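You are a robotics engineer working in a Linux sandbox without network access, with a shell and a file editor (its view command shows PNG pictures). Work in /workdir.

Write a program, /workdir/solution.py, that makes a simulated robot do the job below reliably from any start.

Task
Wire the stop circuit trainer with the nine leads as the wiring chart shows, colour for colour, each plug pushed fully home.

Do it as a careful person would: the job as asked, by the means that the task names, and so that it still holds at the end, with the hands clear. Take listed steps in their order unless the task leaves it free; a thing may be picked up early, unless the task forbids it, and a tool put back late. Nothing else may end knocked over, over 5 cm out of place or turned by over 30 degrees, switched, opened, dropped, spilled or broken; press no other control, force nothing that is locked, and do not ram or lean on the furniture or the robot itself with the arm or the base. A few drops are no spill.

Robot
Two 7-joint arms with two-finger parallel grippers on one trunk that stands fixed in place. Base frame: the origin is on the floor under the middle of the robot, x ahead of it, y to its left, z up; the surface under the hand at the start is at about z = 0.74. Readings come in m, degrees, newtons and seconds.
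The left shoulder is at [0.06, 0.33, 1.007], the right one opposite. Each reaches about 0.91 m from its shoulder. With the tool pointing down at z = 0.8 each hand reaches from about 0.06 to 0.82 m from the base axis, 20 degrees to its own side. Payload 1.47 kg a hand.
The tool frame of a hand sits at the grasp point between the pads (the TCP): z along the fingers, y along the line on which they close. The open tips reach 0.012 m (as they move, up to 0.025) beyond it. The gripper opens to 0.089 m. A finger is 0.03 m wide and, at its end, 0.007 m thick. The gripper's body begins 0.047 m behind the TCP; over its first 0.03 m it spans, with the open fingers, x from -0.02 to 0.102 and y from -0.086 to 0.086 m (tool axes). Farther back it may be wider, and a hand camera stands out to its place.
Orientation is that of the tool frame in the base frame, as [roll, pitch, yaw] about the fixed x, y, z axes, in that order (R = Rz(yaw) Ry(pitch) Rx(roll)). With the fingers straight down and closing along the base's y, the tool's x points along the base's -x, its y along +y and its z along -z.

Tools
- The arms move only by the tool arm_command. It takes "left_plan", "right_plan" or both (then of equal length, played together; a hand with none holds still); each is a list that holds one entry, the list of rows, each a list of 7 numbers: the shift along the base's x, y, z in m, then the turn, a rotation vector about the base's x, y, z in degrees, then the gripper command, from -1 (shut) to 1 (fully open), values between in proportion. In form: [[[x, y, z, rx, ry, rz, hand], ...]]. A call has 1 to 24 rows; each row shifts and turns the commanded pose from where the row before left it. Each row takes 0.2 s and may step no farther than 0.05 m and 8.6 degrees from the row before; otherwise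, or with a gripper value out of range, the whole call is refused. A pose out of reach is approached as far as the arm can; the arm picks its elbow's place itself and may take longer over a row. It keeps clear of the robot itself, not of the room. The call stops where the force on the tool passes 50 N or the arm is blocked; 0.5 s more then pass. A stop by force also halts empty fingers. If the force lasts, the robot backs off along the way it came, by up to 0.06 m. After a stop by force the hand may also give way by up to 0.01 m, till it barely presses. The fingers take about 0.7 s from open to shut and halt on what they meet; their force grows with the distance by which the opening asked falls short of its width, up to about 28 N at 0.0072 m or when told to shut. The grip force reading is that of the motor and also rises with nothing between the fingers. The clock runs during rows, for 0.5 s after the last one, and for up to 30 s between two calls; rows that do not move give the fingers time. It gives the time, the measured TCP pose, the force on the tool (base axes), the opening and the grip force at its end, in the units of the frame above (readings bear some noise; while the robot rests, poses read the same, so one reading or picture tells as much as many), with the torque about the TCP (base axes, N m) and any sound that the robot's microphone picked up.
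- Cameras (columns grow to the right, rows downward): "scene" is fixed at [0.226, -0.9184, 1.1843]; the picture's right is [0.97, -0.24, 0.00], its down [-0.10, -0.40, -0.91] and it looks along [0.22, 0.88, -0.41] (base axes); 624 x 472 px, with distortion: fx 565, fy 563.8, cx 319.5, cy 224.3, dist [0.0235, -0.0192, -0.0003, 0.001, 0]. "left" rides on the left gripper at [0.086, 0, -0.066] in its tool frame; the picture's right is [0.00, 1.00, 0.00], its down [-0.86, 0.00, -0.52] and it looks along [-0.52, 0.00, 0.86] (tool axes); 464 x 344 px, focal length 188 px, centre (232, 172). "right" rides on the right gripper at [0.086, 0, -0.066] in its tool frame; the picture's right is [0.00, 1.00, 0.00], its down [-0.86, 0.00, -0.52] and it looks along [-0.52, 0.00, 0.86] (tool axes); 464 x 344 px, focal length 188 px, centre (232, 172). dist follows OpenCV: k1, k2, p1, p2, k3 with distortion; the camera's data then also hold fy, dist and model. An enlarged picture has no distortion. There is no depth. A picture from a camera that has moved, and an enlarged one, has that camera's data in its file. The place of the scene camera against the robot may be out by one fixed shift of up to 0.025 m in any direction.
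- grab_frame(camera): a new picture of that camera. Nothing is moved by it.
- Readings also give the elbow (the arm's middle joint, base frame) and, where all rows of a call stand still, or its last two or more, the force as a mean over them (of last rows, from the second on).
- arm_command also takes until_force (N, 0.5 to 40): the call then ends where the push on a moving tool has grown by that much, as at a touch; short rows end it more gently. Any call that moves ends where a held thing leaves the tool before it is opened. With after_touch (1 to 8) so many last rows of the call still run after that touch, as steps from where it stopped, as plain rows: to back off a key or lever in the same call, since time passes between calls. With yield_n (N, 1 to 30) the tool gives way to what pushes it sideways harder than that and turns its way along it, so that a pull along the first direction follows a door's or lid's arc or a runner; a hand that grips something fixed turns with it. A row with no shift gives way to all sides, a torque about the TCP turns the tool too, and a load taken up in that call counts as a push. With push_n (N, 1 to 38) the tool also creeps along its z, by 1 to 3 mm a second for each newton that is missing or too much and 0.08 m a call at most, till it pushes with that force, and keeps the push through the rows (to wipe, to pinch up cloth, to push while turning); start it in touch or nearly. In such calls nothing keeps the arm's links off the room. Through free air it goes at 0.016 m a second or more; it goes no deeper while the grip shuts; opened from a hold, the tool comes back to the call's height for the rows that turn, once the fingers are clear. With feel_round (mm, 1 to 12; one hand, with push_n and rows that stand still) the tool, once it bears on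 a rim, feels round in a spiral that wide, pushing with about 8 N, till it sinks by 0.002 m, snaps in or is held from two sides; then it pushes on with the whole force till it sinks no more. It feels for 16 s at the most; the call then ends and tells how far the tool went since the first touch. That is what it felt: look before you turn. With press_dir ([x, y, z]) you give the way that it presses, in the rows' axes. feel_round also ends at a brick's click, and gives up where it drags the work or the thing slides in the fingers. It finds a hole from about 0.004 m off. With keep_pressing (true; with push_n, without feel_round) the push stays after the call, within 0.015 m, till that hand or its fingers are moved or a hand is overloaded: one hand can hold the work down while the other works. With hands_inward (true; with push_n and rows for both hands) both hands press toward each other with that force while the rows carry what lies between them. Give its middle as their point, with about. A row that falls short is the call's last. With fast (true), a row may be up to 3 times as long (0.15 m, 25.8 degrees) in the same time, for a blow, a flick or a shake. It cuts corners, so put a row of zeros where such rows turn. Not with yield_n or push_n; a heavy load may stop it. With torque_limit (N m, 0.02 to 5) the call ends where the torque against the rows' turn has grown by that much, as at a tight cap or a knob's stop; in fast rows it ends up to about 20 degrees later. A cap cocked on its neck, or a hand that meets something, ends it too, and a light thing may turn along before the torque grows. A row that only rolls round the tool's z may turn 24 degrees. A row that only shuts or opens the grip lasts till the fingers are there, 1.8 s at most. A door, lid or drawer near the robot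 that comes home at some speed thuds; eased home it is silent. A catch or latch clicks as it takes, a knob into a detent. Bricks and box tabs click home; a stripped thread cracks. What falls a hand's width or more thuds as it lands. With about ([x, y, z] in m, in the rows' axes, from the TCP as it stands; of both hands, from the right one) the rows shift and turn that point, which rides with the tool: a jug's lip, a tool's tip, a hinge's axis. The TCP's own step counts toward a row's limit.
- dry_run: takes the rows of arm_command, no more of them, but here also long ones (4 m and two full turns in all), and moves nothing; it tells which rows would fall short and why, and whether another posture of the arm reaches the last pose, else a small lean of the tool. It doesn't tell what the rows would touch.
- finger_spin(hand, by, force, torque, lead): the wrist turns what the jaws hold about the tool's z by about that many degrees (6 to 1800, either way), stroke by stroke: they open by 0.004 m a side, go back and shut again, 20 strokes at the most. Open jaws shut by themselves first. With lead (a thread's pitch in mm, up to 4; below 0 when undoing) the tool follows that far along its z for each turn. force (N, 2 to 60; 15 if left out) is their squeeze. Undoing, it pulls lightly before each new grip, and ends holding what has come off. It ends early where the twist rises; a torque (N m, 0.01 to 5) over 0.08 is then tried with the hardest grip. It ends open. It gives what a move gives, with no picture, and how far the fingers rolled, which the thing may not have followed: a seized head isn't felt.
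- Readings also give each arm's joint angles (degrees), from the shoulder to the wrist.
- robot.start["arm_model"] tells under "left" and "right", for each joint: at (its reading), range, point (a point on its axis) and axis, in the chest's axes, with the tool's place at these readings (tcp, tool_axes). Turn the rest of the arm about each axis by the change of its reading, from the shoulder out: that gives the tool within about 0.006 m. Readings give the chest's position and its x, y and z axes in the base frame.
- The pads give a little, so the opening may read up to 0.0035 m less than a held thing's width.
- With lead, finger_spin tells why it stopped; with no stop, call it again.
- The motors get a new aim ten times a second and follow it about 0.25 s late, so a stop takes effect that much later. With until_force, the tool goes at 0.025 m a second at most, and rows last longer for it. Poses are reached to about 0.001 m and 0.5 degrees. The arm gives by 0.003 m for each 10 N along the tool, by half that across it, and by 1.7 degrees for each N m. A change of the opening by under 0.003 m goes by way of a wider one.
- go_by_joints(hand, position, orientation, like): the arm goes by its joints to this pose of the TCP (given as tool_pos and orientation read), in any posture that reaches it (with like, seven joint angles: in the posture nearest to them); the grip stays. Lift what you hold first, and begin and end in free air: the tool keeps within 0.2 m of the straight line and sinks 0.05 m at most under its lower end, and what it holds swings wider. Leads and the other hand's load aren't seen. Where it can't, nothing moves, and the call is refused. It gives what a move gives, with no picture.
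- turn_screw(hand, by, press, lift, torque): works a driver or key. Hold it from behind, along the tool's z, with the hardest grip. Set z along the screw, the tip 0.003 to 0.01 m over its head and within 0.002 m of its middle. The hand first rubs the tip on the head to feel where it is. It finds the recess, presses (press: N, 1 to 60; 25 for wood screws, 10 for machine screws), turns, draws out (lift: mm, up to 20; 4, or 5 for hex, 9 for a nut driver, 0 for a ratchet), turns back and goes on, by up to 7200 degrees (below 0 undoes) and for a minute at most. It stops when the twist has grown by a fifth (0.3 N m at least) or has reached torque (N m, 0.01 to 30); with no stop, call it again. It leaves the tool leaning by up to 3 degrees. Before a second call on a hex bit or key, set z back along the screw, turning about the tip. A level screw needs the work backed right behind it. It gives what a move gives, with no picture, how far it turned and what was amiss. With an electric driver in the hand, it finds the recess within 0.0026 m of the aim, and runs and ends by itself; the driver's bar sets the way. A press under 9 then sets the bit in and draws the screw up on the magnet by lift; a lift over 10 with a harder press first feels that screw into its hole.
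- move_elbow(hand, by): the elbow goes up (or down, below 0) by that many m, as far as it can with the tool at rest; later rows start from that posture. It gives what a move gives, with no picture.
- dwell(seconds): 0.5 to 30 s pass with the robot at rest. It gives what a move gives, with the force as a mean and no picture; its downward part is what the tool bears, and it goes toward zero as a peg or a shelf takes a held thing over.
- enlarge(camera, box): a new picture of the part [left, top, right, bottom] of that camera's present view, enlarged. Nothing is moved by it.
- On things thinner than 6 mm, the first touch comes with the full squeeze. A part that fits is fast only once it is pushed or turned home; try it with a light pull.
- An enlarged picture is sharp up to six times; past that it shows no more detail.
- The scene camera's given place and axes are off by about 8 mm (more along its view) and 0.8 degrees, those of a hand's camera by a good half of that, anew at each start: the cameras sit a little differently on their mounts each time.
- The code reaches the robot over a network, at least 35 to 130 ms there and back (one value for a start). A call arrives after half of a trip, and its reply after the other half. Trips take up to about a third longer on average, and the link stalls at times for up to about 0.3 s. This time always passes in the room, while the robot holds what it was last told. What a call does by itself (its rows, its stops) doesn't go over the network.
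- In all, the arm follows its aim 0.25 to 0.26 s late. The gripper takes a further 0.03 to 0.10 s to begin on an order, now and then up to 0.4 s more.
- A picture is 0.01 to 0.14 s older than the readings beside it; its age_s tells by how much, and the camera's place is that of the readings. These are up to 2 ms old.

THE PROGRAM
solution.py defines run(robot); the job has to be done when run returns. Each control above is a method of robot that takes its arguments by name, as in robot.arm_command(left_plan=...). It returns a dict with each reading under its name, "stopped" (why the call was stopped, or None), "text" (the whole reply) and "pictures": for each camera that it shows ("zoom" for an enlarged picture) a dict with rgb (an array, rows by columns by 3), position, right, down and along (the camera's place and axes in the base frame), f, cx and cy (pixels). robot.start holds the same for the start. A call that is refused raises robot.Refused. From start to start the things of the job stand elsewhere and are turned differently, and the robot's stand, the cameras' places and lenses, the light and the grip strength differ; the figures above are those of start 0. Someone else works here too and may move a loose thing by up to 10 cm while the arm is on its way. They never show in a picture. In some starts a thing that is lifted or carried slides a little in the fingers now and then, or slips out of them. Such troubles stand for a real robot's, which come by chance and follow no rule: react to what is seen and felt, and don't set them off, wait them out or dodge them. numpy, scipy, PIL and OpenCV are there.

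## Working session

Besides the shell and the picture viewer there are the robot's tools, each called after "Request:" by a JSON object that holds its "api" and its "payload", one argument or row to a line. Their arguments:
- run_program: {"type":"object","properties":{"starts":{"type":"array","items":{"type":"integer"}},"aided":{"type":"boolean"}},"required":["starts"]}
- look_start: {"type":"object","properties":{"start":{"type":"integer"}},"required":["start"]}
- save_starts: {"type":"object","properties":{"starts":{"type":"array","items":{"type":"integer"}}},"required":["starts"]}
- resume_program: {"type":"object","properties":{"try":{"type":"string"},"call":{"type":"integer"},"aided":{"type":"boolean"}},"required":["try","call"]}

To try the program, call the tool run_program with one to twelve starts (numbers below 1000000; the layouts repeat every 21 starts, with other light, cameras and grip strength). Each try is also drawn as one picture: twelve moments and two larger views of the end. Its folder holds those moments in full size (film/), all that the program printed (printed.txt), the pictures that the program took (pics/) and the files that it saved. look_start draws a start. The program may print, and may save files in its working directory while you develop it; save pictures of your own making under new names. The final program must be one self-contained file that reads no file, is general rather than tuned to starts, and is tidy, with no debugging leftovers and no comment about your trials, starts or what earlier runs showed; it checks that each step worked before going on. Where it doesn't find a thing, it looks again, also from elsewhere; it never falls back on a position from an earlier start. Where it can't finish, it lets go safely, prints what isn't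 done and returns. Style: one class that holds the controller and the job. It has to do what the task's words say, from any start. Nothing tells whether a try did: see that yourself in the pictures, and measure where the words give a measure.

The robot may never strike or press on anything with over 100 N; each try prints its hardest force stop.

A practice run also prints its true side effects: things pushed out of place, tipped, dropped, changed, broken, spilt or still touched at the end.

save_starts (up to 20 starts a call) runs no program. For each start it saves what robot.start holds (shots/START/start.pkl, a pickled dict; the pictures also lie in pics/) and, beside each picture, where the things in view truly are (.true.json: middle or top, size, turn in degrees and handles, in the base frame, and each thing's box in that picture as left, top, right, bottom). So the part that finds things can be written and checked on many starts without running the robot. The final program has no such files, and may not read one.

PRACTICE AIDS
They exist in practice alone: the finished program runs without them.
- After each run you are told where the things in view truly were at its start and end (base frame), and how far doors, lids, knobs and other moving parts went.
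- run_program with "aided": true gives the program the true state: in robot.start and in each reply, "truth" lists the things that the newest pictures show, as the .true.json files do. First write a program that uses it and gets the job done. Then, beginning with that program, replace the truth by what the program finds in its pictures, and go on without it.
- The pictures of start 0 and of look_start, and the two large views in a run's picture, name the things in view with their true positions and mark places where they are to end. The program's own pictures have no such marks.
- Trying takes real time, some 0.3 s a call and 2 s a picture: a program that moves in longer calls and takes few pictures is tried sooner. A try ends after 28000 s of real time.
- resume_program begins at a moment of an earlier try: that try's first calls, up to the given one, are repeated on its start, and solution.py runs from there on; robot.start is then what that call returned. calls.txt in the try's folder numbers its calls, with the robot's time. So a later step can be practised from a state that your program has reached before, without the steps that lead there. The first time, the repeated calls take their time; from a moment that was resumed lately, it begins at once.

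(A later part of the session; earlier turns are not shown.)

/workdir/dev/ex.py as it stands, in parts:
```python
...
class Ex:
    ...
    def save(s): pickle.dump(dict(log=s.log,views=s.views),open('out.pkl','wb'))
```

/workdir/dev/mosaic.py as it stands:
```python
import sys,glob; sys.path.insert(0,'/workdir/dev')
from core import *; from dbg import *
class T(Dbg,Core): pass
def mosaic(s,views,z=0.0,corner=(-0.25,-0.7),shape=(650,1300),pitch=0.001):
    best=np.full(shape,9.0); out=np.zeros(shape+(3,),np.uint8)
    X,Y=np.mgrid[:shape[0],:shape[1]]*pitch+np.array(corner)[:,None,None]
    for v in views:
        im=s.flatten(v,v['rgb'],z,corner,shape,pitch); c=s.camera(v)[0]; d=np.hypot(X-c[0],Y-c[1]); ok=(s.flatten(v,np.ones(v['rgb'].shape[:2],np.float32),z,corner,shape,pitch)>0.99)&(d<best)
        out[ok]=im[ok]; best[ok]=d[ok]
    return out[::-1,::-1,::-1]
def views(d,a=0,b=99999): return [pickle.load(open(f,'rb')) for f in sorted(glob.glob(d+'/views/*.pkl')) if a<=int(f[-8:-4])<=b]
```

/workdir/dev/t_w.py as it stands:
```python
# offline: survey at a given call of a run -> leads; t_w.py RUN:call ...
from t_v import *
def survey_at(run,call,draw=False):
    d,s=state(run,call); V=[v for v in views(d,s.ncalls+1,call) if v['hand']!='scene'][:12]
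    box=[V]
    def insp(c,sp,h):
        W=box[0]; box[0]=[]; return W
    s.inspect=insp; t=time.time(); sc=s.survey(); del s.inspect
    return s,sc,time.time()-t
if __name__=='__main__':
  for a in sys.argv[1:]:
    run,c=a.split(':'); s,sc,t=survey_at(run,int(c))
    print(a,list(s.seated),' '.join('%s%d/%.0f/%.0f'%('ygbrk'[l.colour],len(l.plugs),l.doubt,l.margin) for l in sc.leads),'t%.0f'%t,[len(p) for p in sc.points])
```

```bash
cd /workdir; sed -n 341,670p dev/job.py
```

```text
    def carry_pose(self, held, tip, yaw):
        """The pose that holds the plug upright with its tip at a point."""
        pose = np.r_[0, 0, 0, yaw, np.degrees(np.arctan2(-held.axis[0], held.axis[2])), 0]
        pose[:3] = tip - self.axes(pose) @ (held.rear + self.LENGTH * held.axis)
        return pose

    def point_of(self, hand, held, s=See.LENGTH):
        """Where a point of the held plug's axis is; the tip, unless told otherwise."""
        pose = self.pose(hand)
        return pose[:3] + self.axes(pose) @ (held.rear + s * held.axis)

    def check_hold(self, held):
        """Work out from its pictures how the plug sits in the fingers; false if it can't be plugged in so."""
        rear, axis, clear = self.gauge(held.views, held.rear, held.axis, held.anchor)
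        pose = self.to_pose(held.views[-1]["hand"], *held.views[-1]["tool"])
        barrel = pose[:3] + (rear + np.linspace(0.01, 0.026, 5)[:, None] * axis) @ self.axes(pose).T
        likes = [self.read(held.views[-1], like, barrel).mean() for like in held.views[-1]["like"][:4]] + [0.3]
        self.note("hold", (rear * 1000).round(1), "angle", np.degrees(np.arcsin(axis[:2])).round(1),
                  "tip", ((rear + self.LENGTH * axis) * 1000).round(1), round(clear, 2), np.round(likes, 1))
        held.rear = rear
        self.swing(held, axis)
        return clear > 0.42 and np.argmax(likes) == held.colour and self.upright(held)

    def hover(self, hand, held, socket, yaw):
        """Take pictures of the held plug from three places near its socket; gives the cable that lies round the socket."""
        place, held.views = self.sockets[socket], []
        for ahead, aside in ((0.045, 0.022), (0.045, -0.022), (0.022, 0)):
            tip = place + ahead * self.heading(yaw) + aside * self.heading(yaw + 90) + 0.045 * self.UP
            self.move(hand, self.carry_pose(held, tip, yaw), step=0.02, rest=2)
            held.views.append(self.look(hand, self.point_of(hand, held, 0.027), 0.135))
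        scene = self.carve(held.views, place - 0.03, place + 0.03, self.FACE + 0.014)
        offsets = [(points - place)[:, :2] for points in scene.points]
        cover = np.vstack([o[np.linalg.norm(o, axis=1) < limit] for o, limit in zip(offsets, [0.007] * 4 + [0.011])])
        self.note("cover", len(cover), [len(o) for o in offsets], held.views[0].get("call"))
        return np.vstack(offsets), cover

    def touch(self, hand, held, point, yaw):
        """Set the pin down on the panel, which tells how long the held plug stands out; gives the correction, or None."""
        height = self.point_of(hand, held)[2] - self.FACE
        self.move(hand, [self.carry_pose(held, point + z * self.UP, yaw) for z in (max(height, 0.009), 0.009)], step=0.02, rest=1)
        if self.move(hand, self.carry_pose(held, point - 0.01 * self.UP, yaw), step=0.0013, until_force=2) or not self.holding(hand, held):
            return None
        pose, early = self.pose(hand), self.point_of(hand, held)[2] - self.FACE
        self.note("touch", self.point_of(hand, held) - point, self.force(hand))
        self.rise(hand, 0.004, step=0.004)
        held.anchor = self.LENGTH, self.axes(pose)[2], self.FACE - pose[2]
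        return early if self.check_hold(held) else None

    def sweep(self, hand, held, socket, yaw, cable, cover, before):
        """Push the cable that covers a socket aside with the pin; gives the way it was pushed."""
        place, options = self.sockets[socket], []
        empty = np.array([p for n, p in self.sockets.items() if n not in self.seated and n != socket] + [[9, 9, 9]])
        near = cable[np.linalg.norm(cable, axis=1) < 0.016]
        run = np.linalg.eigh(np.cov(near.T))[1][:, 1]
        for way in self.heading(np.arange(0, 360, 22.5)):
            line = place + np.arange(-0.016, 0.046, 0.002)[:, None] * way
            blocked = np.flatnonzero(self.solid(line[8:], 0.008) > self.FACE + 0.001)
            length = min(0.03 + 0.007 * len(before), 0.002 * np.r_[blocked, 99][0] - 0.002)
            for back in (0.006, 0.011, 0.016):
                start, end = place - back * way, place + length * way
                cost = (np.linalg.norm(cable - start[:2], axis=1) < 0.004).sum() + 6 * np.mean(cover @ way[:2] < -back)
                cost += 4 * abs(run @ way[:2]) - 300 * cover.mean(0) @ way[:2] + 100 * back - 200 * length
                cost += 20 * (self.solid(start, 0.008) > self.FACE + 0.001) + 1.5 * sum(way @ b > 0.5 for b in before)
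                cost += 2 * (np.linalg.norm(empty - end, axis=1).min() < 0.02) + way[0]
                options.append((cost, start, end, way))
        _, start, end, way = min(options, key=lambda option: option[0])
        self.note("sweep", start - place, end - place)
        if self.touch(hand, held, start, yaw) is not None:
            self.trim(hand, held, start + 0.0012 * self.UP)
            self.move(hand, self.aimed(hand) + np.r_[end - start, 0, 0, 0], step=0.004, until_force=3)
            self.move(hand, self.aimed(hand) - np.r_[0.006 * way, 0, 0, 0])
        self.rise(hand, self.FACE + 0.045 - self.point_of(hand, held)[2], step=0.015)
        return way

    def trim(self, hand, held, tip):
        """Bring the pin's tip to a point by small steps, as the arm's joints stick a little."""
        for k in range(4):
            miss = tip - self.point_of(hand, held)
            if np.linalg.norm(miss[:2]) < 0.0005 + 0.0001 * k and abs(miss[2]) < 0.0008:
                break
            self.move(hand, self.aimed(hand) + np.r_[miss * (0.7 if k else 1), 0, 0, 0], step=0.004)

    def insert(self, hand, held, socket, yaw):
        """Clear the socket, feel the pin's height on its rim, then push the pin in; true once it is well in."""
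        place, sweeps = self.sockets[socket], []
        while True:
            cable, cover = self.hover(hand, held, socket, yaw)
            if not self.holding(hand, held) or not self.check_hold(held):
                return False
            if len(cover) < 5 or len(sweeps) == 2:
                break
            sweeps.append(self.sweep(hand, held, socket, yaw, cable, cover, sweeps))
        side, covered = self.heading(yaw + 90) * np.sign(held.outlet[1] + 1e-6), len(cover) >= 5
        if covered:
            side = np.r_[np.linalg.eigh(np.cov(cable[np.linalg.norm(cable, axis=1) < 0.016].T))[1][:, 0], 0]
            side *= np.sign(1e-6 - side[:2] @ cover.mean(0))
        for rim in (place + 0.006 * side, place - 0.006 * side):
            early = self.touch(hand, held, rim, yaw)
            if early is None:
                return False
            if early < 0.0018:
                break
        for ahead, aside in ((0, 0), (0.0015, 0), (-0.0015, 0), (0, 0.0015), (0, -0.0015), (0.003, 0), (-0.003, 0)):
            aim = place + ahead * self.heading(yaw) + aside * self.heading(yaw + 90)
            self.move(hand, [self.carry_pose(held, (rim if covered else aim) + z * self.UP, yaw) for z in (0.005, 0.003)], step=0.004)
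            if covered:
                self.trim(hand, held, rim + 0.0012 * self.UP)
            self.trim(hand, held, aim + (0.0012 if covered else 0.0018) * self.UP)
            self.rise(hand, -0.009, step=0.0013, until_force=3.5)
            self.note("entered", self.point_of(hand, held) - place, self.force(hand))
            if not self.holding(hand, held):
                return False
            if self.FACE - self.point_of(hand, held)[2] > 0.0035:
                self.move(hand, self.carry_pose(held, aim - 0.021 * self.UP, yaw), step=0.002, until_force=8)
                self.note("pushed", self.point_of(hand, held) - place, self.force(hand))
                return True
            self.rise(hand, 0.004, step=0.004)
        self.rise(hand, 0.04, step=0.015)
        return False

    def press_home(self, hand, socket, yaw):
        """Press on the plug with shut fingers unless it is home; gives how far it then stands proud."""
        top = np.r_[self.sockets[socket] + (self.BARREL + self.TIPS) * self.UP, yaw, 0, 0]
        lifted = lambda z: top + np.r_[z * self.UP, 0, 0, 0]
        self.move(hand, lifted(0.02), step=0.02)
        self.move(hand, opening=0.0)
        proud = self.feel_top(hand, top)
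        for push, enough in ((19, 0.0004), (28, self.HOME)):
            if proud < enough:
                break
            self.move(hand, lifted(-0.022), step=0.002, until_force=push)
            self.note("pressed", self.pose(hand) - top, self.force(hand))
            self.move(hand, lifted(max(0, self.pose(hand)[2] - top[2]) + 0.005), step=0.01, rest=1)
            proud = self.feel_top(hand, top)
        self.note("proud", socket, proud)
        self.move(hand, lifted(0.025))
        return proud

    # ------------------------------------------------------------ carrying

    def spot_costs(self, scene, hand, socket, spots):
        """Costs for laying a plug that is meant for a socket at places on the table."""
        seen = sum(self.read(v, v["hidden"], spots, 9.0) < 0.005 for v in scene.views)
        room = cKDTree(np.vstack([scene.all[:, :2], np.full((12, 2), 9)])).query(spots[:, :2], 12)[0][:, -1].clip(0, 0.09)
        walls = sum(self.solid(spots, margin) > 0.01 for margin in np.linspace(0.01, 0.08, 8))
        outside = ((-0.07, -0.48) - spots[:, :2]).clip(0) + (spots[:, :2] - (0.19, 0.34)).clip(0)
        cost = -100 * room + 0.8 * walls + 3 * (seen < 2) + 60 * outside.sum(1)
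        for user in {hand, hand if self.service[hand, socket] < 0.9 else self.other(hand)}:
            reach = np.linalg.norm((spots - self.arms[user]["point"][0])[:, :2], axis=1)
            cost += np.interp(reach, (0, 0.32, 0.38, 0.55, 0.6, 1), (33, 1, 0, 0, 3, 107))
        for spot in self.bad_spots[-6:]:
            cost += 3 * np.exp(-(np.linalg.norm((spots - spot)[:, :2], axis=1) / 0.06) ** 2)
        return cost

    def bare_places(self, scene, hand, socket):
        """Places on the table with a cost for laying a plug there."""
        spots = np.mgrid[-0.11:0.22:0.01, -0.52:0.42:0.01, 0:1].reshape(3, -1).T
        spots = spots[self.solid(spots, 0.03) == 0]
        return spots, self.spot_costs(scene, hand, socket, spots) + self.random.uniform(0, 0.5, len(spots))

    @staticmethod
    def best_few(spots, cost):
        """The best of the spots, and the next best that lie apart from those before."""
        found = []
        for _ in range(4):
            found.append(spots[cost.argmin()])
            cost = cost + 99 * (np.linalg.norm(spots - found[-1], axis=1) < 0.07)
        return found

    def landing_spots(self, scene, hand, socket):
        """Bare places for a lead's free plug, most of the lead's length from its socket; it may be dragged toward that."""
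        place, mate = self.sockets[socket] * [1, 1, 0], self.mate_of(socket)
        spots, cost = self.bare_places(scene, hand, mate)
        cost = 0.7 * cost + 0.4 * self.spot_costs(scene, hand, mate, spots + 0.06 * self.unit(place - spots))
        far = np.linalg.norm(spots - place, axis=1)
        alike = cKDTree(np.vstack([[9, 9], scene.all[(scene.colours == self.colour_of(socket)), :2]]))
        crossed = (alike.query(np.linspace(place, spots, 14)[6:, :, :2], 4, distance_upper_bound=0.02)[0][..., -1] < 1).any(0)
        return self.best_few(spots, cost + 1.5 * crossed + 25 * (0.28 - far).clip(0) + 150 * (far - 0.31).clip(0))

    def angle(self, a, b):
        return np.abs(self.wrap(self.bearing(a) - self.bearing(b)))

    def strand_cost(self, socket, end):
        """How much a cable that runs from a socket to a point is in the way of other sockets."""
        place, cost = self.sockets[socket], 0
        for name, other in self.sockets.items():
            gap = self.apart(other, place, self.unit(end - place), np.linalg.norm(end - place))
            if name != socket:
                cost += 1.2 * np.exp(-(gap / 0.012) ** 2) if name in self.seated else 3 * np.exp(-(gap / 0.024) ** 2)
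        return cost

    def loops(self, scene, socket):
        """Where the loop of a socket's lead could reach to, with a cost for what it would cover."""
        ends = socket, self.mate_of(socket)
        a, b = (self.sockets[n] for n in ends)
        ways, major = self.heading(np.arange(0, 360, 15)), self.LEAD / 2 - 0.03
        along = ways @ self.unit(b - a)
        tips = (a + b) / 2 + ways / np.sqrt(along ** 2 / major ** 2 + (1 - along ** 2) / (major ** 2 - (b - a) @ (b - a) / 4))[:, None]
        loose = cKDTree(np.vstack([[9, 9], *(lead.path[:, :2] for lead in scene.leads)]))
        left = len(self.seated) < 16
        return tips, np.array([sum(self.strand_cost(n, tip) for n in ends) + 2 * share ** 2 + 1.5 * left * (1 + way[0])
                               + 5 * np.exp(-(loose.query(tip[:2])[0] / 0.04) ** 2) for tip, way, share in zip(tips, ways, along)])

    def approaches(self, scene, held, socket, anchor, tether):
        """Ways to bring the upright plug to its socket so that its cable trails behind it, with their costs."""
        place, (tips, costs), options = self.sockets[socket], self.loops(scene, socket), []
        if tether:
            for tip, cost in zip(tips, costs):
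                cost += 2 * (max(0, self.angle(tether.outlet, tip - tether.rear) - 45) / 60) ** 2
                for share, turn in itertools.product((1.15, 0.8, 0.45), (0, -30, 30)):
                    gate = place + share * (tip - place)
                    gate[0] = max(gate[0], self.TABLE[0] - 0.015)
                    rise = np.sqrt(max(0.28 ** 2 - ((gate - tether.rear)[:2] ** 2).sum(), 0.01))
                    options.append((cost + 3 * (1.15 - share) + abs(turn) / 40, self.bearing(tip - place) + turn, [gate + rise * self.UP, gate + 0.06 * self.UP]))
        else:
            high = np.r_[anchor[:2] + 0.5 * (place - anchor)[:2], 0.22]
            for way in self.heading(np.arange(0, 360, 15)):
                cost = 6 * (max(0, self.angle(way, anchor - place) - 55) / 50) ** 2 + self.strand_cost(socket, place + 0.1 * way)
                options.append((cost + 2 * (max(0, self.angle(way, tips[costs.argmin()] - place) - 30) / 60) ** 2, self.bearing(way), [high]))
        paths, costs = [], []
        for cost, bearing, tips in options:
            yaw = bearing + np.degrees(np.arctan2(held.outlet[1], held.outlet[0]))
            paths.append([self.carry_pose(held, tip, yaw) for tip in (*tips, place + 0.04 * self.heading(yaw) + 0.06 * self.UP, place)])
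            costs.append(cost + 3 * sum(n == socket and self.angle(way, self.heading(bearing)) < 35 for n, way in self.outlets))
        return np.array(paths), np.array(costs)

    def lift_free(self, hand, held, spots, height):
        """Lift the held lead till it hangs free, then lower the hand to a height over one of the spots; gives that, or None."""
        here, shoulder, paths = self.aimed(hand), self.arms[hand]["point"][0], []
        low, away = np.r_[here[:2], 0.14, here[3:]], (here[:3] - shoulder) * [1, 1, 0]
        for spot, (top, near, far), (tilt, turn) in itertools.product(
                spots, ((0.54, 0.3, 0.6), (0.54, 0.4, 0.5), (0.5, 0.38, 0.44)), ((0, 0), (30, 0), (55, 0), (30, 40), (30, -40))):
            above = shoulder + self.unit(away) * np.clip(np.linalg.norm(away), near, far)
            first = self.wrap(self.bearing(away) + turn - here[3])
            for yaw in here[3] + np.array([first, first - 360 * np.sign(first)]):
                high, end = np.r_[above[:2], top, yaw, tilt, 0], yaw + self.wrap(self.bearing(spot - shoulder) - self.bearing(away))
                paths.append([low, (low + high) / 2, high, np.r_[spot[:2], top, end, tilt, 0], np.r_[spot[:2], height, end, min(tilt, 25), 0]])
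        if self.move(hand, low, until_force=5):
            k = self.swing_to(hand, paths, 0.03 * np.arange(len(paths)))
            if k is None:
                return None
            self.note("lift", k, np.round(paths[k][2], 2))
            if self.move(hand, paths[k][1:3], until_force=5):
                if self.move(hand, paths[k][3], step=0.02, rest=4):
                    self.peek(hand, self.pose(hand)[:3] - 0.25 * self.UP, 0.8)
                    return paths[k][4][:3] * [1, 1, 0] if self.move(hand, paths[k][4], step=0.015) else None
        self.snags += [held.colour] * self.holding(hand, held)
        return None

    def swing_to(self, hand, paths, costs, sag=0.05):
        """Turn the hand on its way to where the best of the paths begins; gives that path's number, or None."""
        order = np.argsort(costs)
        for some in (order[k:k + 30] for k in range(0, min(len(order), 120), 30)):
            q, strain = self.plan(hand, np.array(paths)[some])
            total = costs[some] + 2 * strain + 0.7 * np.abs(q[:, 6] - self.joints(hand)[6])
            for k in [k for k in np.argsort(total) if strain[k] < 0.92][:3]:
                path = paths[some[k]]
                if self.reach(hand, path[0], q[k], sag, 0.02) and (
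                        self.foresee(hand, path[1:])[1] or self.glide(hand, q[k], 0.05) and self.foresee(hand, path[1:])[1]):
                    return some[k]
                if self.width(hand) < 0.0012:
                    return None
        self.note("no swing", strain.min(), self.aimed(hand), np.degrees(self.joints(hand)).round())
        return None

    def perch(self, hand, point):
        """A place at or near a point, neither close to the hand's shoulder nor far from it."""
        away = (point - self.arms[hand]["point"][0]) * [1, 1, 0]
        return point - away + self.unit(away) * np.clip(np.linalg.norm(away), 0.3, 0.56)

    def put_down(self, hand, spot=None):
        """Lay what is held on the table, at the spot if the arm gets there, and let go."""
        self.note("put down", self.width(hand))
        if self.width(hand) > 0.0012:
            self.rise(hand, max(0, self.HOVER - self.pose(hand)[2]), step=0.02, until_force=5)
            here, turns = self.aimed(hand), np.arange(-135, 181, 45)
            places = here[:3] if spot is None else spot, self.perch(hand, here[:3]), self.perch(hand, np.zeros(3))
            paths = [[np.r_[place[:2], z, here[3] + turn, 0, 0] for z in (0.14, 0.04)] for place in places for turn in turns]
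            self.swing_to(hand, paths, np.add.outer([0, 4, 8], np.abs(turns) / 180).ravel(), 0.12)
            here = self.aimed(hand)
            low = np.r_[here[:2], self.lowest_tips(here * [1, 1, 1, 1, 0, 0], 0.03, 0.005) + self.TIPS + 0.005, here[3], 0, 0]
            if self.travel(hand, low + np.r_[0.06 * self.UP, 0, 0, 0], step=0.02):
                self.move(hand, low, step=0.004, until_force=2)
        self.let_go(hand, 0.03)
        return False

    def lift_tethered(self, hand, tether):
        """Lift the loose end of a half wired lead without drawing its cable taut."""
        here = self.aimed(hand)
        away = (here[:3] - tether.rear) * [1, 1, 0]
        point = here[:3] - self.unit(away) * max(0, np.linalg.norm(away) - 0.27)
        return self.move(hand, np.r_[point[:2], self.HOVER, here[3:]], until_force=5)

    def lay_out(self, grip, scene, tether):
        """Take a lead by its cable and lay it out with its loose plugs on bare places."""
        hand, slack = grip.hand, grip.mark[2]
        held = self.take(hand, grip)
        if held is None:
            return False
        if tether:
            spot = self.spot = self.landing_spots(scene, hand, tether.socket)[0]
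            tail = tether.rear if self.lift_tethered(hand, tether) else None
        else:
            spots, cost = self.bare_places(scene, hand, grip.socket)
            spot = spots[np.argmin(cost + 3 * np.linalg.norm(spots - self.sockets[grip.socket], axis=1))]
            cost += 60 * np.abs(np.linalg.norm(spots - spot, axis=1) - 0.24) + 8 * (self.floor(np.linspace(spot, spots, 12)) > 0.03).any(0)
            tail = self.lift_free(hand, held, self.best_few(spots, cost), self.LEAD - slack)
        self.note("lay out", spot, tail, self.width(hand))
        if tail is None or not self.holding(hand, held):
            return self.put_down(hand)
        way = self.unit((spot - tail) * [1, 1, 0])
        high, low = spot - 0.03 * way + (slack + 0.08) * self.UP, spot - 0.85 * slack * way
        low[2] = self.solid(low, 0.03) + 0.05
        middle = self.perch(hand, (self.aimed(hand)[:3] + high) / 2)
        if tether:
            middle[2] = np.interp(np.linalg.norm((middle - tail)[:2]), (0.22, 0.29), (0.26, self.HOVER))
        turns = np.arange(-160, 161, 40)
        paths = [[np.r_[point, yaw, 0, 0] for point in (middle, high, low)] for yaw in self.bearing(-way) + grip.turn + turns]
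        k = self.swing_to(hand, paths, np.abs(turns) / 40)
        if k is not None and self.move(hand, paths[k][1], step=0.02):
            self.move(hand, paths[k][2], step=0.005, until_force=3)
        here = self.aimed(hand)
        self.move(hand, np.r_[here[:2], self.lowest_tips(here, 0.02, 0.005) + self.TIPS + 0.006, here[3:]], step=0.005, until_force=2)
        self.let_go(hand)
        self.peek(hand, spot, 0.6)
        return k is not None

    def stand_up(self, hand, held, scene, anchor, place, tethered):
        """Carry the held plug to a wall of the panel and turn it upright there."""
```

```bash
cd /workdir; sed -n 671,991p dev/job.py
```

```text
        stations, paths = self.stations(scene, (anchor, place)), []
        for station in stations:
            path = self.pivot_path(held, station)[[0, 1, 6, 11]]
            high = np.r_[(anchor + station.place)[:2] / 2, 0.22 if tethered else 0.28]
            paths.append([np.r_[self.perch(hand, high), station.yaw, 0, 0], *path])
        k = self.swing_to(hand, paths, np.array([station.cost for station in stations]))
        self.note("station", k, k is not None and stations[k])
        return k is not None and self.move(hand, paths[k][1], step=0.02) and self.holding(hand, held) and self.pivot(hand, held, stations[k])

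    def plug_in(self, grip, scene, tether):
        """Take a plug, turn it upright and put it into its socket; tether is its lead's other plug if that is in."""
        hand, socket, place = grip.hand, grip.socket, self.sockets[grip.socket]
        held = self.take(hand, grip)
        if held is None:
            return False
        spots = self.landing_spots(scene, hand, tether.socket if tether else socket)
        if tether:
            anchor, spot = tether.rear, spots[0] if self.lift_tethered(hand, tether) else None
        else:
            anchor = spot = self.lift_free(hand, held, spots, 0.40)
        self.note("spot", spot, self.width(hand))
        if spot is None or not self.holding(hand, held):
            return self.put_down(hand)
        self.spot = spot
        if not self.upright(held) and not self.stand_up(hand, held, scene, anchor, place, tether):
            return self.put_down(hand, spot)
        paths, costs = self.approaches(scene, held, socket, anchor, tether)
        k = self.swing_to(hand, paths, costs)
        self.note("approach", k is not None and (paths[k][0].round(2), costs[k].round(1), costs.min().round(1)))
        if k is None or not self.move(hand, paths[k][1:-1], step=0.016) or not self.holding(hand, held):
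            return self.put_down(hand, spot)
        yaw = paths[k][0][3]
        if not any(self.insert(hand, held, socket, yaw) or not self.holding(hand, held) for _ in range(2)):
            self.peek(hand, place, 0.2)
            return self.put_down(hand, spot)
        outlet = self.unit(self.axes(self.pose(hand)) @ held.outlet * [1, 1, 0])
        self.move(hand, opening=0.02)
        self.rise(hand, 0.025, step=0.01)
        self.outlets.append((socket, outlet))
        proud = self.press_home(hand, socket, yaw)
        if proud > -0.003:
            self.seated[socket] = Record(colour=grip.colour, rear=place + (self.BARREL + max(proud, 0)) * self.UP, axis=-self.UP,
                                         outlet=outlet, socket=socket, home=proud < self.HOME, was_home=False, checked=False,
                                         tugs=[], quality=1, margin=1)
        self.rise(hand, self.HOVER + 0.02 - self.pose(hand)[2], opening=self.SPAN)
        self.peek(hand, place, 0.5)
        return socket in self.seated

    # ------------------------------------------------------------ the job

    def colour_of(self, socket):
        return next(self.COLOURS.index(lead[0]) for lead in self.WIRING if socket in lead[1:])

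    def mate_of(self, socket):
        return next(lead[3 - lead.index(socket)] for lead in self.WIRING if socket in lead[1:])

    def tethers(self):
        """The plugs that are in while their leads' other plugs are not."""
        return [plug for name, plug in self.seated.items() if self.mate_of(name) not in self.seated]

    def next_socket(self, colour):
        """Where the first plug of a loose lead of that colour is to go."""
        return next((a for _, a, b in self.WIRING if self.colour_of(a) == colour and a not in self.seated and b not in self.seated), None)

    def choices(self, scene, colour, plugs, marks, extra, lead=None):
        """The best grip on each of some plugs and the best on a cable, with an extra cost."""
        socket, found = self.next_socket(colour), []
        for plug in plugs:
            stuck = any(p is not plug and p.axis[2] < -0.94 for p in plugs)
            found.append((self.best_grip(self.plug_grips(scene, plug), socket), 12 * stuck + 12 * max(0, 0.75 - plug.quality)))
        stuck = lead and any(p.axis[2] < -0.94 for p in lead.plugs)
        grips = self.cable_grips(scene, colour, marks)
        found.append((self.best_grip(grips, socket), 7 + 8 * bool(stuck)))
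        marks = [mark for mark in marks if any(grip.mark[0] is mark[0] for grip in grips)]
        return [Record(**vars(grip), marks=marks, extra=extra + more, lead=lead) for grip, more in found if grip]

    def attempt(self, grips, scene):
        """Go through the most promising grips on loose leads till one is borne out by a close look, and use it."""
        grips = sorted(grips, key=lambda g: g.cost + g.extra)[:4]
        self.note("choices", *[self.told(g) for g in grips])
        for k, guess in enumerate(grips):
            grip = self.refine(guess)
            rival = min([g.cost + g.extra for g in grips[k + 1:]] + [np.inf])
            self.note("refined to", self.told(grip))
            if grip and grip.cost - self.mistrust(grip.point) < (10 if grip.plug else 25) + 2 * self.stalls and \
                    (grip.cost < guess.cost + 3 or grip.cost + guess.extra < rival + 3):
                if guess.lead:
                    self.forget(scene, guess.lead)
                if grip.plug:
                    self.bystanders = scene.plugs
                done = (self.plug_in if grip.plug else self.lay_out)(grip, scene, None)
                self.note("RESULT", "plug" if grip.plug else "cable", grip.socket, done)
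                self.failures += [] if done else [grip.point]
                return
            self.failures.append(guess.point)

    def disorder(self, socket):
        """How much the cable of a socket's lead would lie in the way of the sockets still empty."""
        ends = socket, self.mate_of(socket)
        empty = np.array([p for n, p in self.sockets.items() if n not in self.seated and n not in ends] or [[9, 9, 9]])
        return sum((np.exp(-((empty[:, 1] - y) / 0.06) ** 2) * (empty[:, 0] < x - 0.01)).sum() for x, y, _ in map(self.sockets.get, ends))

    def begin_lead(self, scene):
        """Choose the loose lead that comes best, from the top of the heap, and work on its first plug."""
        grips = []
        for colour in filter(self.next_socket, range(5)):
            extra, leads = self.disorder(self.next_socket(colour)), [lead for lead in scene.leads if lead.colour == colour]
            least = min(map(self.burial, scene.leads), default=0)
            for lead in leads:
                self.note("lead", self.COLOURS[colour], [p.centre.round(3) for p in lead.plugs], "doubt %.0f buried %.1f" % (lead.doubt, self.burial(lead)))
                if self.burial(lead) < least + 0.9 + 0.3 * self.stalls:
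                    grips += self.choices(scene, colour, lead.plugs, self.marks_on(lead), extra + 20 * self.burial(lead) + 0.1 * lead.doubt, lead)
            if self.stalls > 1 or not leads:
                for plug in scene.plugs:
                    if plug.colour == colour and plug.quality > 0.6 and not any(plug is p for lead in leads for p in lead.plugs):
                        grips += self.choices(scene, colour, [plug], [], extra + 16)
                grips += self.choices(scene, colour, [], self.loose_marks(scene, colour, [lead.path for lead in leads]), extra + 20)
        self.attempt(grips, scene)

    def clear_off(self, scene, lead):
        """Move the top one of the loose leads that lie on a lead elsewhere; false if there are none."""
        heap = [lead]
        for lower in heap:
            heap += [upper for upper, weight in lower.under if weight > 0.6 and not any(upper is h for h in heap)]
        grips = [grip for upper in heap[1:] if self.next_socket(upper.colour) and not any(hasattr(p, "socket") for p in upper.plugs)
                 for grip in self.choices(scene, upper.colour, [], self.marks_on(upper), 20 * self.burial(upper), upper)]
        if grips:
            self.attempt(grips, scene)
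        return bool(grips)

    def partner(self, scene, lead, tether):
        """Where the loose plug of a half wired lead is and within what distance, or None if that isn't clear."""
        plugs = [p for p in lead.plugs if p is not tether] if lead else []
        if not self.next_socket(tether.colour) and sum(p.colour == tether.colour for p in self.tethers()) == 1:
            plugs = plugs or sorted([p for p in scene.plugs if p.colour == tether.colour and p.quality > 0.6], key=lambda p: -p.quality)
            return (plugs[0].centre, 0.02) if plugs else (lead.path[-1] if lead else self.spot, 0.07)
        rivals = [np.full(3, 9)] + [p.centre for p in self.bystanders if p.colour == tether.colour]
        clear = lambda point, by: np.linalg.norm(rivals - point, axis=1).min() > by
        self.note("partner", [p.centre for p in plugs], lead and "doubt %.0f margin %.0f" % (lead.doubt, lead.margin), self.spot)
        if plugs and clear(plugs[0].centre, 0.008) and lead.margin > 9 - self.stalls:
            return plugs[0].centre, 0.014
        rivals += [p.centre for o in scene.leads if o is not lead and o.colour == tether.colour and o.doubt < 25 for p in o.plugs]
        near = [p for p in scene.plugs if p.colour == tether.colour and p.quality > 0.55 and np.linalg.norm(p.centre - self.spot) < 0.13]
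        guesses = [(p.centre, 0.02) for p in sorted(near, key=lambda p: -p.quality)] + [(self.spot, 0.075)]
        return next(((point, within) for point, within in guesses if clear(point, within + 0.03)), None)

    def finish_lead(self, scene, tether):
        """Work on the loose plug of a half wired lead; if that can't be had, lay the lead out anew."""
        lead = next((lead for lead in scene.leads if any(p is tether for p in lead.plugs)), None)
        if lead and self.stalls < 4 and self.clear_off(scene, lead):
            return
        socket, found, grip = self.mate_of(tether.socket), self.partner(scene, lead, tether), None
        if found:
            point = np.r_[found[0][:2], max(found[0][2], 0.006)]
            guess = Record(hand=self.working, colour=tether.colour, plug=True, point=point, socket=socket)
            grip = self.refine(guess, found[1], or_cable=self.stalls % 3 < 2)
        if lead:
            self.forget(scene, lead)
        if not grip or grip.cost > 17 + self.stalls:
            self.bad_spots.append(self.spot)
            self.reseat(tether, scene)
        elif not grip.plug:
            self.bad_spots.append(self.spot)
            self.failures.append(grip.point)
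            self.note("SHIFT", self.lay_out(grip, scene, tether))
        elif self.plug_in(grip, scene, tether):
            self.last_scene = scene if lead and not self.burial(lead) else None
        else:
            self.failures.append(grip.point)
        self.note("RESULT second", socket, socket in self.seated)

    def reseat(self, plug, scene, socket=None):
        """Draw a plug out of its socket and put it in again, or into another one."""
        del self.seated[plug.socket]
        socket, plug.centre = socket or plug.socket, plug.rear + 0.015 * plug.axis
        grip = self.best_grip(self.plug_grips(scene, plug), socket)
        self.note("RESEAT", plug.socket, self.told(grip))
        done = grip and self.plug_in(grip, scene, self.seated.get(self.mate_of(socket)))
        if not done:
            self.check(plug)

    def hand_for(self, socket):
        return min(self.HANDS, key=lambda h: max(self.service[h, socket], 0.6) - 0.1 * (h == self.working))

    def peel(self, grip, place, side, strand):
        """Poses that swing a grip on a caught cable round the plug to the side it passes on, and the angle they fall short by."""
        pinch = place + 0.004 * side
        offset = (grip.pose[:3] - pinch) * [1, 1, 0]
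        angle = self.wrap(self.bearing(side) - self.bearing(offset))
        ends = [p.rear + self.OUTLET * p.axis + 0.015 * p.outlet for p in self.seated.values() if p.colour == grip.colour]
        ends = np.array([grip.point * [1, 1, 0] + 9 * self.UP] + [end for end in ends if np.linalg.norm(strand[8:] - end, axis=1).min() < 0.015])
        poses, short = [], abs(angle) - 30
        for share in np.linspace(0, 1, 9):
            turn = share * np.sign(angle) * max(0, abs(angle) - 30)
            point = pinch + (np.linalg.norm(offset) + 0.014 * share ** 2) * self.heading(self.bearing(offset) + turn)
            pose = np.r_[point[:2], max(grip.pose[2], self.FACE + self.TIPS) + 0.002, grip.pose[3] + 0.7 * turn, 0, 0]
            taut = np.linalg.norm(ends - point, axis=1) > np.linalg.norm(ends - grip.point, axis=1) + 0.008
            if taut.any() or self.lowest_tips(pose, 0.003) > pose[2] - self.TIPS:
                break
            poses, short = poses + [pose], abs(angle) - 30 - abs(turn)
        return poses, short

    def unpinch(self, plug):
        """Draw the cable that keeps a plug from going home out from under it, and press the plug home."""
        place, grips = self.sockets[plug.socket], []
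        scene = self.close_up(self.hand_for(plug.socket), [], place)
        colour, side, strands = self.caught(scene, place) or (0, None, [])
        for strand in strands:
            for grip in self.cable_grips(scene, colour, self.marks_from(strand[:16], 5, 0)):
                grip.path, short = self.peel(grip, place, side, strand)
                grip.cost += (short / 15) ** 2 + 2 * sum(self.angle(grip.point - place, p - place) < 60 for p in plug.tugs)
                grips += [grip] * (len(grip.path) > 1)
        grip = self.best_grip(grips, plug.socket)
        self.note("UNPINCH", plug.socket, self.told(grip), side, grip and (len(grip.path), grip.path[-1]))
        plug.tugs += [grip.point] if grip else [place] * 2
        if grip:
            self.failures.append(grip.point)
            if self.descend(grip.hand, grip):
                self.move(grip.hand, opening=0.0)
                self.travel(grip.hand, grip.path, step=0.004, until_force=25)
                self.note("tugged", self.pose(grip.hand), self.force(grip.hand), self.width(grip.hand))
                self.peek(grip.hand, place, 0.2)
            self.let_go(grip.hand, max(0.011, self.width(grip.hand) + 0.005))
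        self.check(plug)

    def looks_home(self, plug):
        """Whether a plug's top is seen to be down; one that was home feels proud if a cable lies on it."""
        place = self.sockets[plug.socket]
        views = [self.study(view) for view in self.inspect(place, 0.2, self.hand_for(plug.socket))]
        top, _, _, borne = self.fit_barrel(views, plug.colour, plug.rear, plug.axis, prior=np.diag([3, 3, 0.01, 0.3, 0.3, 0.3]))
        self.note("LOOKS", plug.socket, top[2] - self.FACE - self.BARREL, borne)
        return borne > 20 and top[2] < self.FACE + self.BARREL + 0.0012

    def check(self, plug):
        """Feel whether a plug is still in its socket and home, and press it home if need be."""
        hand = self.hand_for(plug.socket)
        place = self.sockets[plug.socket]
        self.engage(hand)
        yaws = self.bearing(place - self.arms[hand]["point"][0]) + np.array([0, 45, -45, 90, -90])
        q, strain = self.plan(hand, np.array([[np.r_[place[:2], z, yaw, 0, 0] for z in (0.15, 0.085)] for yaw in yaws]))
        k, plug.checked = np.argmin(strain.clip(0.6)), True
        self.seated[plug.socket] = plug
        if self.reach(hand, np.r_[place[:2], 0.15, yaws[k], 0, 0], q[k]):
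            proud = self.press_home(hand, plug.socket, yaws[k])
            plug.was_home, plug.home = plug.home, proud < self.HOME
            plug.rear = place + (self.BARREL + max(proud, 0)) * self.UP
            if proud < -0.003:
                del self.seated[plug.socket]
            self.rise(hand, 0.15 - self.pose(hand)[2])

    def next_step(self):
        """Do the next thing that the job needs; false once there is none."""
        home, pops = sum(p.home for p in self.seated.values()), self.pops
        amiss = [p for p in self.seated.values() if not p.home]
        crossed = [p for p in self.seated.values() if self.snags.count(p.colour) > 2 and self.next_socket(p.colour)]
        self.note("=====", len(self.seated), list(self.seated)[-2:], "stalls", self.stalls, "pops", pops)
        if pops or len(self.seated) == len(self.sockets) and not amiss:
            unchecked, self.pops = [p for p in self.seated.values() if pops or not p.checked], 0
            for plug in sorted(unchecked, key=lambda p: (p.rear[1], p.rear[0])):
                self.check(plug)
            return bool(unchecked or pops)
        if amiss and amiss[0].was_home:
            amiss[0].was_home, amiss[0].home = False, self.looks_home(amiss[0])
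            return True
        if amiss and len(amiss[0].tugs) < 4:
            self.unpinch(amiss[0])
        elif amiss:
            self.reseat(amiss[0], self.overview())
        elif self.tethers():
            self.finish_lead(self.overview(), self.tethers()[-1])
        elif crossed:
            self.snags = []
            self.reseat(crossed[-1], self.overview(), self.next_socket(crossed[-1].colour))
        else:
            self.begin_lead(self.overview())
        for plug in self.seated.values():
            plug.checked = False
        self.stalls = 0 if sum(p.home for p in self.seated.values()) > home else self.stalls + 1
        return True

    def wire(self):
        """Work till the job is done, or till it is clear that it can't be."""
        while self.stalls < self.PATIENCE and self.reading["time_s"] < self.TIME:
            try:
                if not self.next_step():
                    return
            except Exception as error:
                print("A step was broken off:", repr(error))
                self.stalls += 1
                self.release()

    def release(self):
        """Lay down whatever a hand still holds."""
        for hand in self.HANDS:
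            if self.opening[hand] < self.SPAN:
                self.put_down(hand)

    def run(self):
        self.start()
        views = self.set_up() or self.set_up()
        if not views:
            print("Not done: the trainer wasn't found, so no lead is wired.")
            return
        self.learn_print(views)
        self.rate_hands()
        self.wire()
        for hand in self.HANDS:
            self.park(hand)
        home = [name for name, plug in self.seated.items() if plug.home]
        undone = [f"{colour} {a} to {b}" for colour, a, b in self.WIRING if a not in home or b not in home]
        print("Not done: " + ", ".join(undone) if undone else "All nine leads are wired, and each plug was felt to be home.")

    def show(self, scene):
        pass

    def peek(self, hand, point, span):
        pass

    def told(self, g):
        return g and "<%s %s %s %s %s c%.1f+%.1f>" % (
            self.COLOURS[g.colour], "plug" if g.plug else "cable%.0f" % (1000 * g.mark[2]), g.socket, g.hand, (g.point * 1000).round().astype(int), g.cost, getattr(g, "extra", 0))
```

```bash
cd /workdir; cat dev/rig.py dev/dbg.py dev/lg.sh dev/stats.sh; cat solution.py
```

```text
import sys; sys.path.insert(0,'/workdir/dev')
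from job import *; from dbg import *
import vis, traceback
class T(Dbg,Job):
    def show(s,scene):
        os.makedirs('scenes',exist_ok=True)
        hi=scene.low[:2]+np.array(scene.votes.shape[1:])*s.CELL
        px=0.001 if hi[1]-scene.low[1]>0.4 else 0.0005
        cv2.imwrite('scenes/%04d.png'%s.ncalls,vis.top(s,scene,[l.path for l in getattr(scene,'leads',[])],px=px,lo=scene.low[:2],hi=hi))
        if hasattr(scene,'leads'): s.note('leads',' '.join('%s%d/%.0f/%.0f/b%.1f'%('ygbrk'[l.colour],len(l.plugs),l.doubt,l.margin,s.burial(l)) for l in scene.leads))
        s.note('scene',[v['call'] for v in scene.views][::4],' '.join('(%.0f,%.0f,%.0f q%.0f m%.0f)'%(*p.centre*1000,p.quality*100,p.margin*100) for p in scene.plugs))
    def peek(s,hand,point,span): s.side(point,span)
def go(robot,minutes,state=None,steps=999):
    import importlib,time as tm
    t0=tm.time(); stamp=lambda:os.path.exists('/workdir/dev/RELOAD') and os.path.getmtime('/workdir/dev/RELOAD')
    last=stamp()
    if state: s=T.load(state,robot)
    else:
        s=T(robot); s.start(); s.learn_print(s.set_up()); s.rate_hands()
    errors=0
    for n in range(steps):
        if tm.time()-t0>60*minutes or os.path.exists('STOP') or os.path.exists('/workdir/dev/STOP') or errors>2: break
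        if stamp()!=last:
            last=stamp()
            for m in ('core','see','job','dbg','vis','rig'): importlib.reload(sys.modules[m])
            s.__class__=sys.modules['rig'].T; s.note('RELOADED')
        s.dump('step_%04d.pkl'%s.ncalls)
        try:
            if not s.next_step(): s.note('FINISHED'); break
        except Exception:
            s.note('ERROR',traceback.format_exc()); errors+=1
            for h in s.HANDS:
                if s.opening[h]<0.05: s.let_go(h)
    for h in s.HANDS: s.park(h)
    s.dump('end.pkl'); print(len(s.seated),'seated; wall min',round((tm.time()-t0)/60),'cpu',round(tm.process_time()))
class Forced(T):
    def plug_grips(s,scene,plug):
        return [] if s.tethers() and s.stalls==0 else super().plug_grips(scene,plug)
def smoke(robot,minutes):
    global T
    T=Forced; go(robot,minutes)
class Full(T):
    def next_step(s):
        s.dump('step_%04d.pkl'%s.ncalls)
        if os.path.exists('/workdir/dev/STOP') or time.time()-s.t0>60*s.limit: s.note('WALL TIME'); return False
        try: return super().next_step()
        except Exception:
            s.note('ERROR',traceback.format_exc()); raise
def full(robot,minutes):
    s=Full(robot); s.t0=time.time(); s.limit=minutes; s.run(); s.dump('end.pkl')
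    print(len(s.seated),'seated; wall min',round((time.time()-s.t0)/60),'cpu',round(time.process_time()))
import pickle, time, numpy as np, os
np.set_printoptions(precision=4,suppress=True,linewidth=220)
class Dbg:
    """mixin: log to log.txt, keep views"""
    def note(self,*w):
        with open('log.txt','a') as f: print('[%4d %6.1f %5.0f]'%(getattr(self,'ncalls',0),self.reading.get('time_s',0),time.process_time()),*w,file=f)
    def extra(self):
        return [l[:200] for l in self.reading['text'].split('\n') if not l.startswith(('left_','right_','chest','time','stops so','hardest press')) and 'allow a turn' not in l]
    def command(self,hand,rows,**o):
        ok=super().command(hand,rows,**o); self.ncalls=getattr(self,'ncalls',0)+1
        e=self.extra()
        if e or getattr(self,'verbose',0): self.note('  cmd',hand,len(rows),o or '',self.pose(hand).round(4),'w',self.width(hand),'F',self.force(hand).round(1),np.degrees(self.joints(hand)).round(0) if getattr(self,'verbose',0)>1 else '',e or '')
        return ok
    def jump(self,hand,q):
        q0=self.joints(hand); ok=super().jump(hand,q); self.ncalls=getattr(self,'ncalls',0)+1
        e=self.extra()
        if ok and np.abs(self.joints(hand)-q).max()>0.2: self.note('  ODDJUMP',hand,np.degrees([q0,q,self.joints(hand)]).round().tolist())
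        if e or getattr(self,'verbose',0): self.note('  jump',hand,ok,self.pose(hand).round(3),np.degrees(self.joints(hand)).round(0),e or '')
        return ok
    def lift_elbow(self,hand):
        q0=self.joints(hand); super().lift_elbow(hand); self.ncalls+=1; self.note('  ELBOW',np.degrees([q0,self.joints(hand)]).round().tolist(),self.extra())
    def picture(self,hand,box):
        v=super().picture(hand,box); self.ncalls=getattr(self,'ncalls',0)+1; v['call']=self.ncalls
        os.makedirs('views',exist_ok=True); pickle.dump({k:x for k,x in v.items() if k!='rgb'}|{'rgb':v['rgb']},open('views/%04d.pkl'%self.ncalls,'wb'))
        return v
    def dump(self,name=None):
        d={k:v for k,v in self.__dict__.items() if k not in('robot','last_scene')}|{'last_scene':None}
        d['reading']={k:v for k,v in self.reading.items() if k!='pictures'}
        pickle.dump(d,open(name or 'state_%04d.pkl'%self.ncalls,'wb'))
    @classmethod
    def load(cls,path,robot=None):
        s=cls.__new__(cls); s.__dict__.update(pickle.load(open(path,'rb'))); s.robot=robot
        if robot is not None and 'left_tool_pos' in robot.start: s.reading=robot.start
        return s
    def side(self,p,span=0.12):
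        c=self.scene_cam; w=self.turn@np.array(p[:3])+self.origin-np.array(c['position'])
        z=w@c['along']; u=c['cx']+c['f']*(w@c['right'])/z; v=c['cy']+c['f']*(w@c['down'])/z; h=np.clip(c["f"]*span/z/2,52,310)
        u=np.clip(u,h,624-h); v=np.clip(v,h*.756,472-h*.756)
        im=self.robot.enlarge(camera='scene',box=[int(u-h),int(v-h*.756),int(u+h),int(v+h*.756)])['pictures']['zoom']
        self.ncalls+=1; os.makedirs('views',exist_ok=True)
        import cv2
        pickle.dump(dict(rgb=cv2.resize(im['rgb'],(464,344)),call=self.ncalls,hand='scene'),open('views/%04d.pkl'%self.ncalls,'wb'))
    @property
    def scene_cam(self):
        k=int(os.getcwd().split('start')[-1])%21
        return pickle.load(open('/workdir/shots/%d/start.pkl'%k,'rb'))['pictures']['scene']
#!/bin/bash
# lg.sh RUN [from to width] : log without the routine lines
/workdir/dev/log.sh $1 ${2:-0} ${3:-99999} ${4:-150} | grep -vE "^[0-9]+ (hold .* \.[67][0-9]? \[|cover 0 |touch |entered \[[^ ]+ [^ ]+ -\.00[4-9]|descended|pivoted True|proud [^ ]+ -\.00[01]|roundabout|station [0-9])|^ *\[-?[0-9]"
#!/bin/bash
for r in /workdir/runs/$1_start*; do l=$r/log.txt
echo "$(basename $r) maxstall $(grep -oE 'stalls [0-9]+' $l | awk '{if($2>m)m=$2} END{print m+0}') steps $(grep -c ===== $l) layout $(grep -c 'RESULT cable' $l) shift $(grep -c SHIFT $l) reseat $(grep -c RESEAT $l) unpinch $(grep -c UNPINCH $l) looks $(grep -c LOOKS $l) putdown $(grep -c 'put down' $l) left $(grep -c 'left the tool' $l) nottaken $(grep -c 'not taken' $l) pivF $(grep -c 'pivoted False' $l) noswing $(grep -c 'no swing' $l) unreach $(grep -c unreachable $l) wall $(grep -c 'WALL \[' $l) refused $(grep -c refused $l) pop $(grep -c 'heard:.*pop' $l) thud $(grep -c thud $l) sweep $(grep -c '] sweep' $l)"; done
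import sys; sys.path.insert(0,'/workdir/dev')
from rig import *
def run(robot): full(robot,170)
```

```bash
cd /workdir; ls runs/035_start319 | head -20; ls runs/035_start319/film; cat dev/t_z.py | head -40; grep -h "trainer" runs/03[35]_start*/log.txt | cut -c1-140
```

```text
calls.txt
end.pkl
film
film.png
log.txt
pics
printed.txt
scenes
solution.py
step_0081.pkl
step_0170.pkl
step_0263.pkl
step_0328.pkl
step_0426.pkl
step_0489.pkl
step_0554.pkl
step_0625.pkl
step_0735.pkl
step_0837.pkl
step_0861.pkl
00_0s.png
01_69s.png
02_154s.png
03_340s.png
04_668s.png
05_935s.png
06_1290s.png
07_1765s.png
08_2409s.png
09_2816s.png
10_3292s.png
11_3762s.png
from t_w import *
ims=[]
for run,pick in (('035_start319',(4,5)),('035_start315',(5,7)),('035_start316',(5,7))):
    d='/workdir/runs/'+run
    L=open(d+'/log.txt').read().split('\n')
    c=[int(l[1:5]) for l in L if '] leads' in l][-1]
    d,s=state(run,c); V=[v for v in views(d,s.ncalls+1,c) if v['hand']!='scene'][:12]
    V=sorted(V,key=lambda v:-s.camera(v)[0][0]+abs(s.camera(v)[0][1]+s.frame[1])*0.3)[:2]
    for v in V:
        im=s.flatten(v,v['rgb'],0.722-s.frame[2],(0.0-s.frame[0],-0.55-s.frame[1]),(230,1100),0.001)
        im=np.ascontiguousarray((255*(im/255.)**0.5).astype(np.uint8)[...,::-1])
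        for x in range(0,230,50): cv2.line(im,(0,x),(1100,x),(0,255,255),1) if x in(100,200) else cv2.line(im,(0,x),(30,x),(0,255,255),1)
        for y in range(50,1100,100): cv2.line(im,(y,0),(y,12),(0,0,255),2)
        ims.append(im[::-1,::-1])
cv2.imwrite('/workdir/pics/a.png',np.vstack(ims[:5]))
[   0    0.0     1] trainer (np.float32(0.39941448), array([0.428, 0.056]), np.float64(0.0))
[   0    0.0     1] trainer (np.float32(0.39824975), array([ 0.532, -0.048]), np.float64(0.0))
[   0    0.0     1] trainer (np.float32(0.39960754), array([ 0.432, -0.1  ]), np.float64(0.0))
[   0    0.0     2] trainer (np.float32(0.37245488), array([0.478, 0.1  ]), np.float64(0.0))
[   0    0.0     1] trainer (np.float32(0.39703), array([0.474, 0.004]), np.float64(0.0))
[   0    0.0     1] trainer (np.float32(0.39911118), array([ 0.482, -0.042]), np.float64(0.0))
[   0    0.0     1] trainer (np.float32(0.39899486), array([ 0.426, -0.048]), np.float64(0.0))
[   0    0.0     1] trainer (np.float32(0.3981559), array([ 0.528, -0.05 ]), np.float64(0.0))
[   0    0.0     1] trainer (np.float32(0.398644), array([0.526, 0.106]), np.float64(0.0))
[   0    0.0     1] trainer (np.float32(0.39795625), array([0.426, 0.004]), np.float64(0.0))
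[   0    0.0     1] trainer (np.float32(0.3977638), array([ 0.428, -0.094]), np.float64(0.0))
[   0    0.0     1] trainer (np.float32(0.39742064), array([0.574, 0.104]), np.float64(0.0))
[   0    0.0     1] trainer (np.float32(0.39880008), array([ 0.43 , -0.044]), np.float64(0.0))
[   0    0.0     1] trainer (np.float32(0.39883748), array([ 0.478, -0.04 ]), np.float64(0.0))
[   0    0.0     1] trainer (np.float32(0.39663133), array([0.38 , 0.096]), np.float64(0.0))
[   0    0.0     1] trainer (np.float32(0.22353758), array([ 0.468, -0.094]), np.float64(0.0))
[   0    0.0     1] trainer (np.float32(0.22619706), array([0.38 , 0.004]), np.float64(0.02181661564992912))
[   0    0.0     1] trainer (np.float32(0.39831817), array([0.524, 0.102]), np.float64(0.0))
[   0    0.0     1] trainer (np.float32(0.3981551), array([ 0.48 , -0.048]), np.float64(0.0))
[   0    0.0     1] trainer (np.float32(0.39833114), array([0.478, 0.004]), np.float64(0.0))
```

```bash
cd /workdir; cat dev/t_v.py dev/t_p.py; python - <<'E'
from PIL import Image
import glob
fs=[sorted(glob.glob(f'/workdir/runs/035_start{k}/film/*'))[-1] for k in (319,321)]
print(fs,[Image.open(f).size for f in fs]); print(Image.open('/workdir/runs/035_start319/film.png').size)
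E
```

```text
# offline: refine on stored close-up views: t_v.py RUN call colour socket
from rig import *
from mosaic import views
import glob
def state(run,call):
    d='/workdir/runs/'+run; st=[f for f in sorted(glob.glob(d+'/step*.pkl')) if int(f[-8:-4])<call][-1]; s=T.load(st); s.note=lambda *a:None; s.show=lambda *a:None
    return d,s
if __name__=='__main__':
  for run,call,pt in (('028_start110',309,[-.097,.255,.007]),('028_start110',472,[-.111,.321,.007])):
    d,s=state(run,call); V=[v for v in views(d,call-10,call) if v['hand']!='scene'][-4:]; pt=np.array(pt)
    print([(v['call'],v['hand']) for v in V], s.arms['left']['point'][0], {h:round(s.service[h,'H'],2) for h in s.HANDS})
    sc=s.model_of(V,[1],pt-0.084,pt+0.084)
    for p in sc.plugs:
        print(p.centre,p.axis,p.outlet,p.quality,p.margin)
        G=s.plug_grips(sc,p); print([round(g.cost,1) for g in G], G[0].pose)
        for h in s.HANDS: print(h,s.plan(h,np.array([[np.r_[g.pose[:2], s.HOVER, g.pose[3:]], g.pose] for g in G]),False)[1])
# t_p.py RUN a b cols scale : scene-camera peeks
from vis import *
a=sys.argv; ims=[]
for v in views('/workdir/runs/'+a[1],int(a[2]),int(a[3])):
    if v['hand']=='scene':
        im=v['rgb'][...,::-1].copy(); cv2.putText(im,str(v['call']),(4,22),0,0.8,(255,0,255),2); ims.append(im)
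mont(ims,'/workdir/pics/a.png',int(a[4]),float(a[5]))
['/workdir/runs/035_start319/film/11_3762s.png', '/workdir/runs/035_start321/film/11_3929s.png'] [(640, 400), (640, 400)]
(1280, 1000)
```

```bash
cd /workdir; python - <<'E'
from PIL import Image
ims=[Image.open(f'/workdir/runs/035_start{k}/film.png').crop((0,600,1280,1000)) for k in (319,321,315)]
o=Image.new('RGB',(1280,1200))
for i,im in enumerate(ims): o.paste(im,(0,400*i))
o.save('pics/a.png')
E
```

```text
(no output)
```

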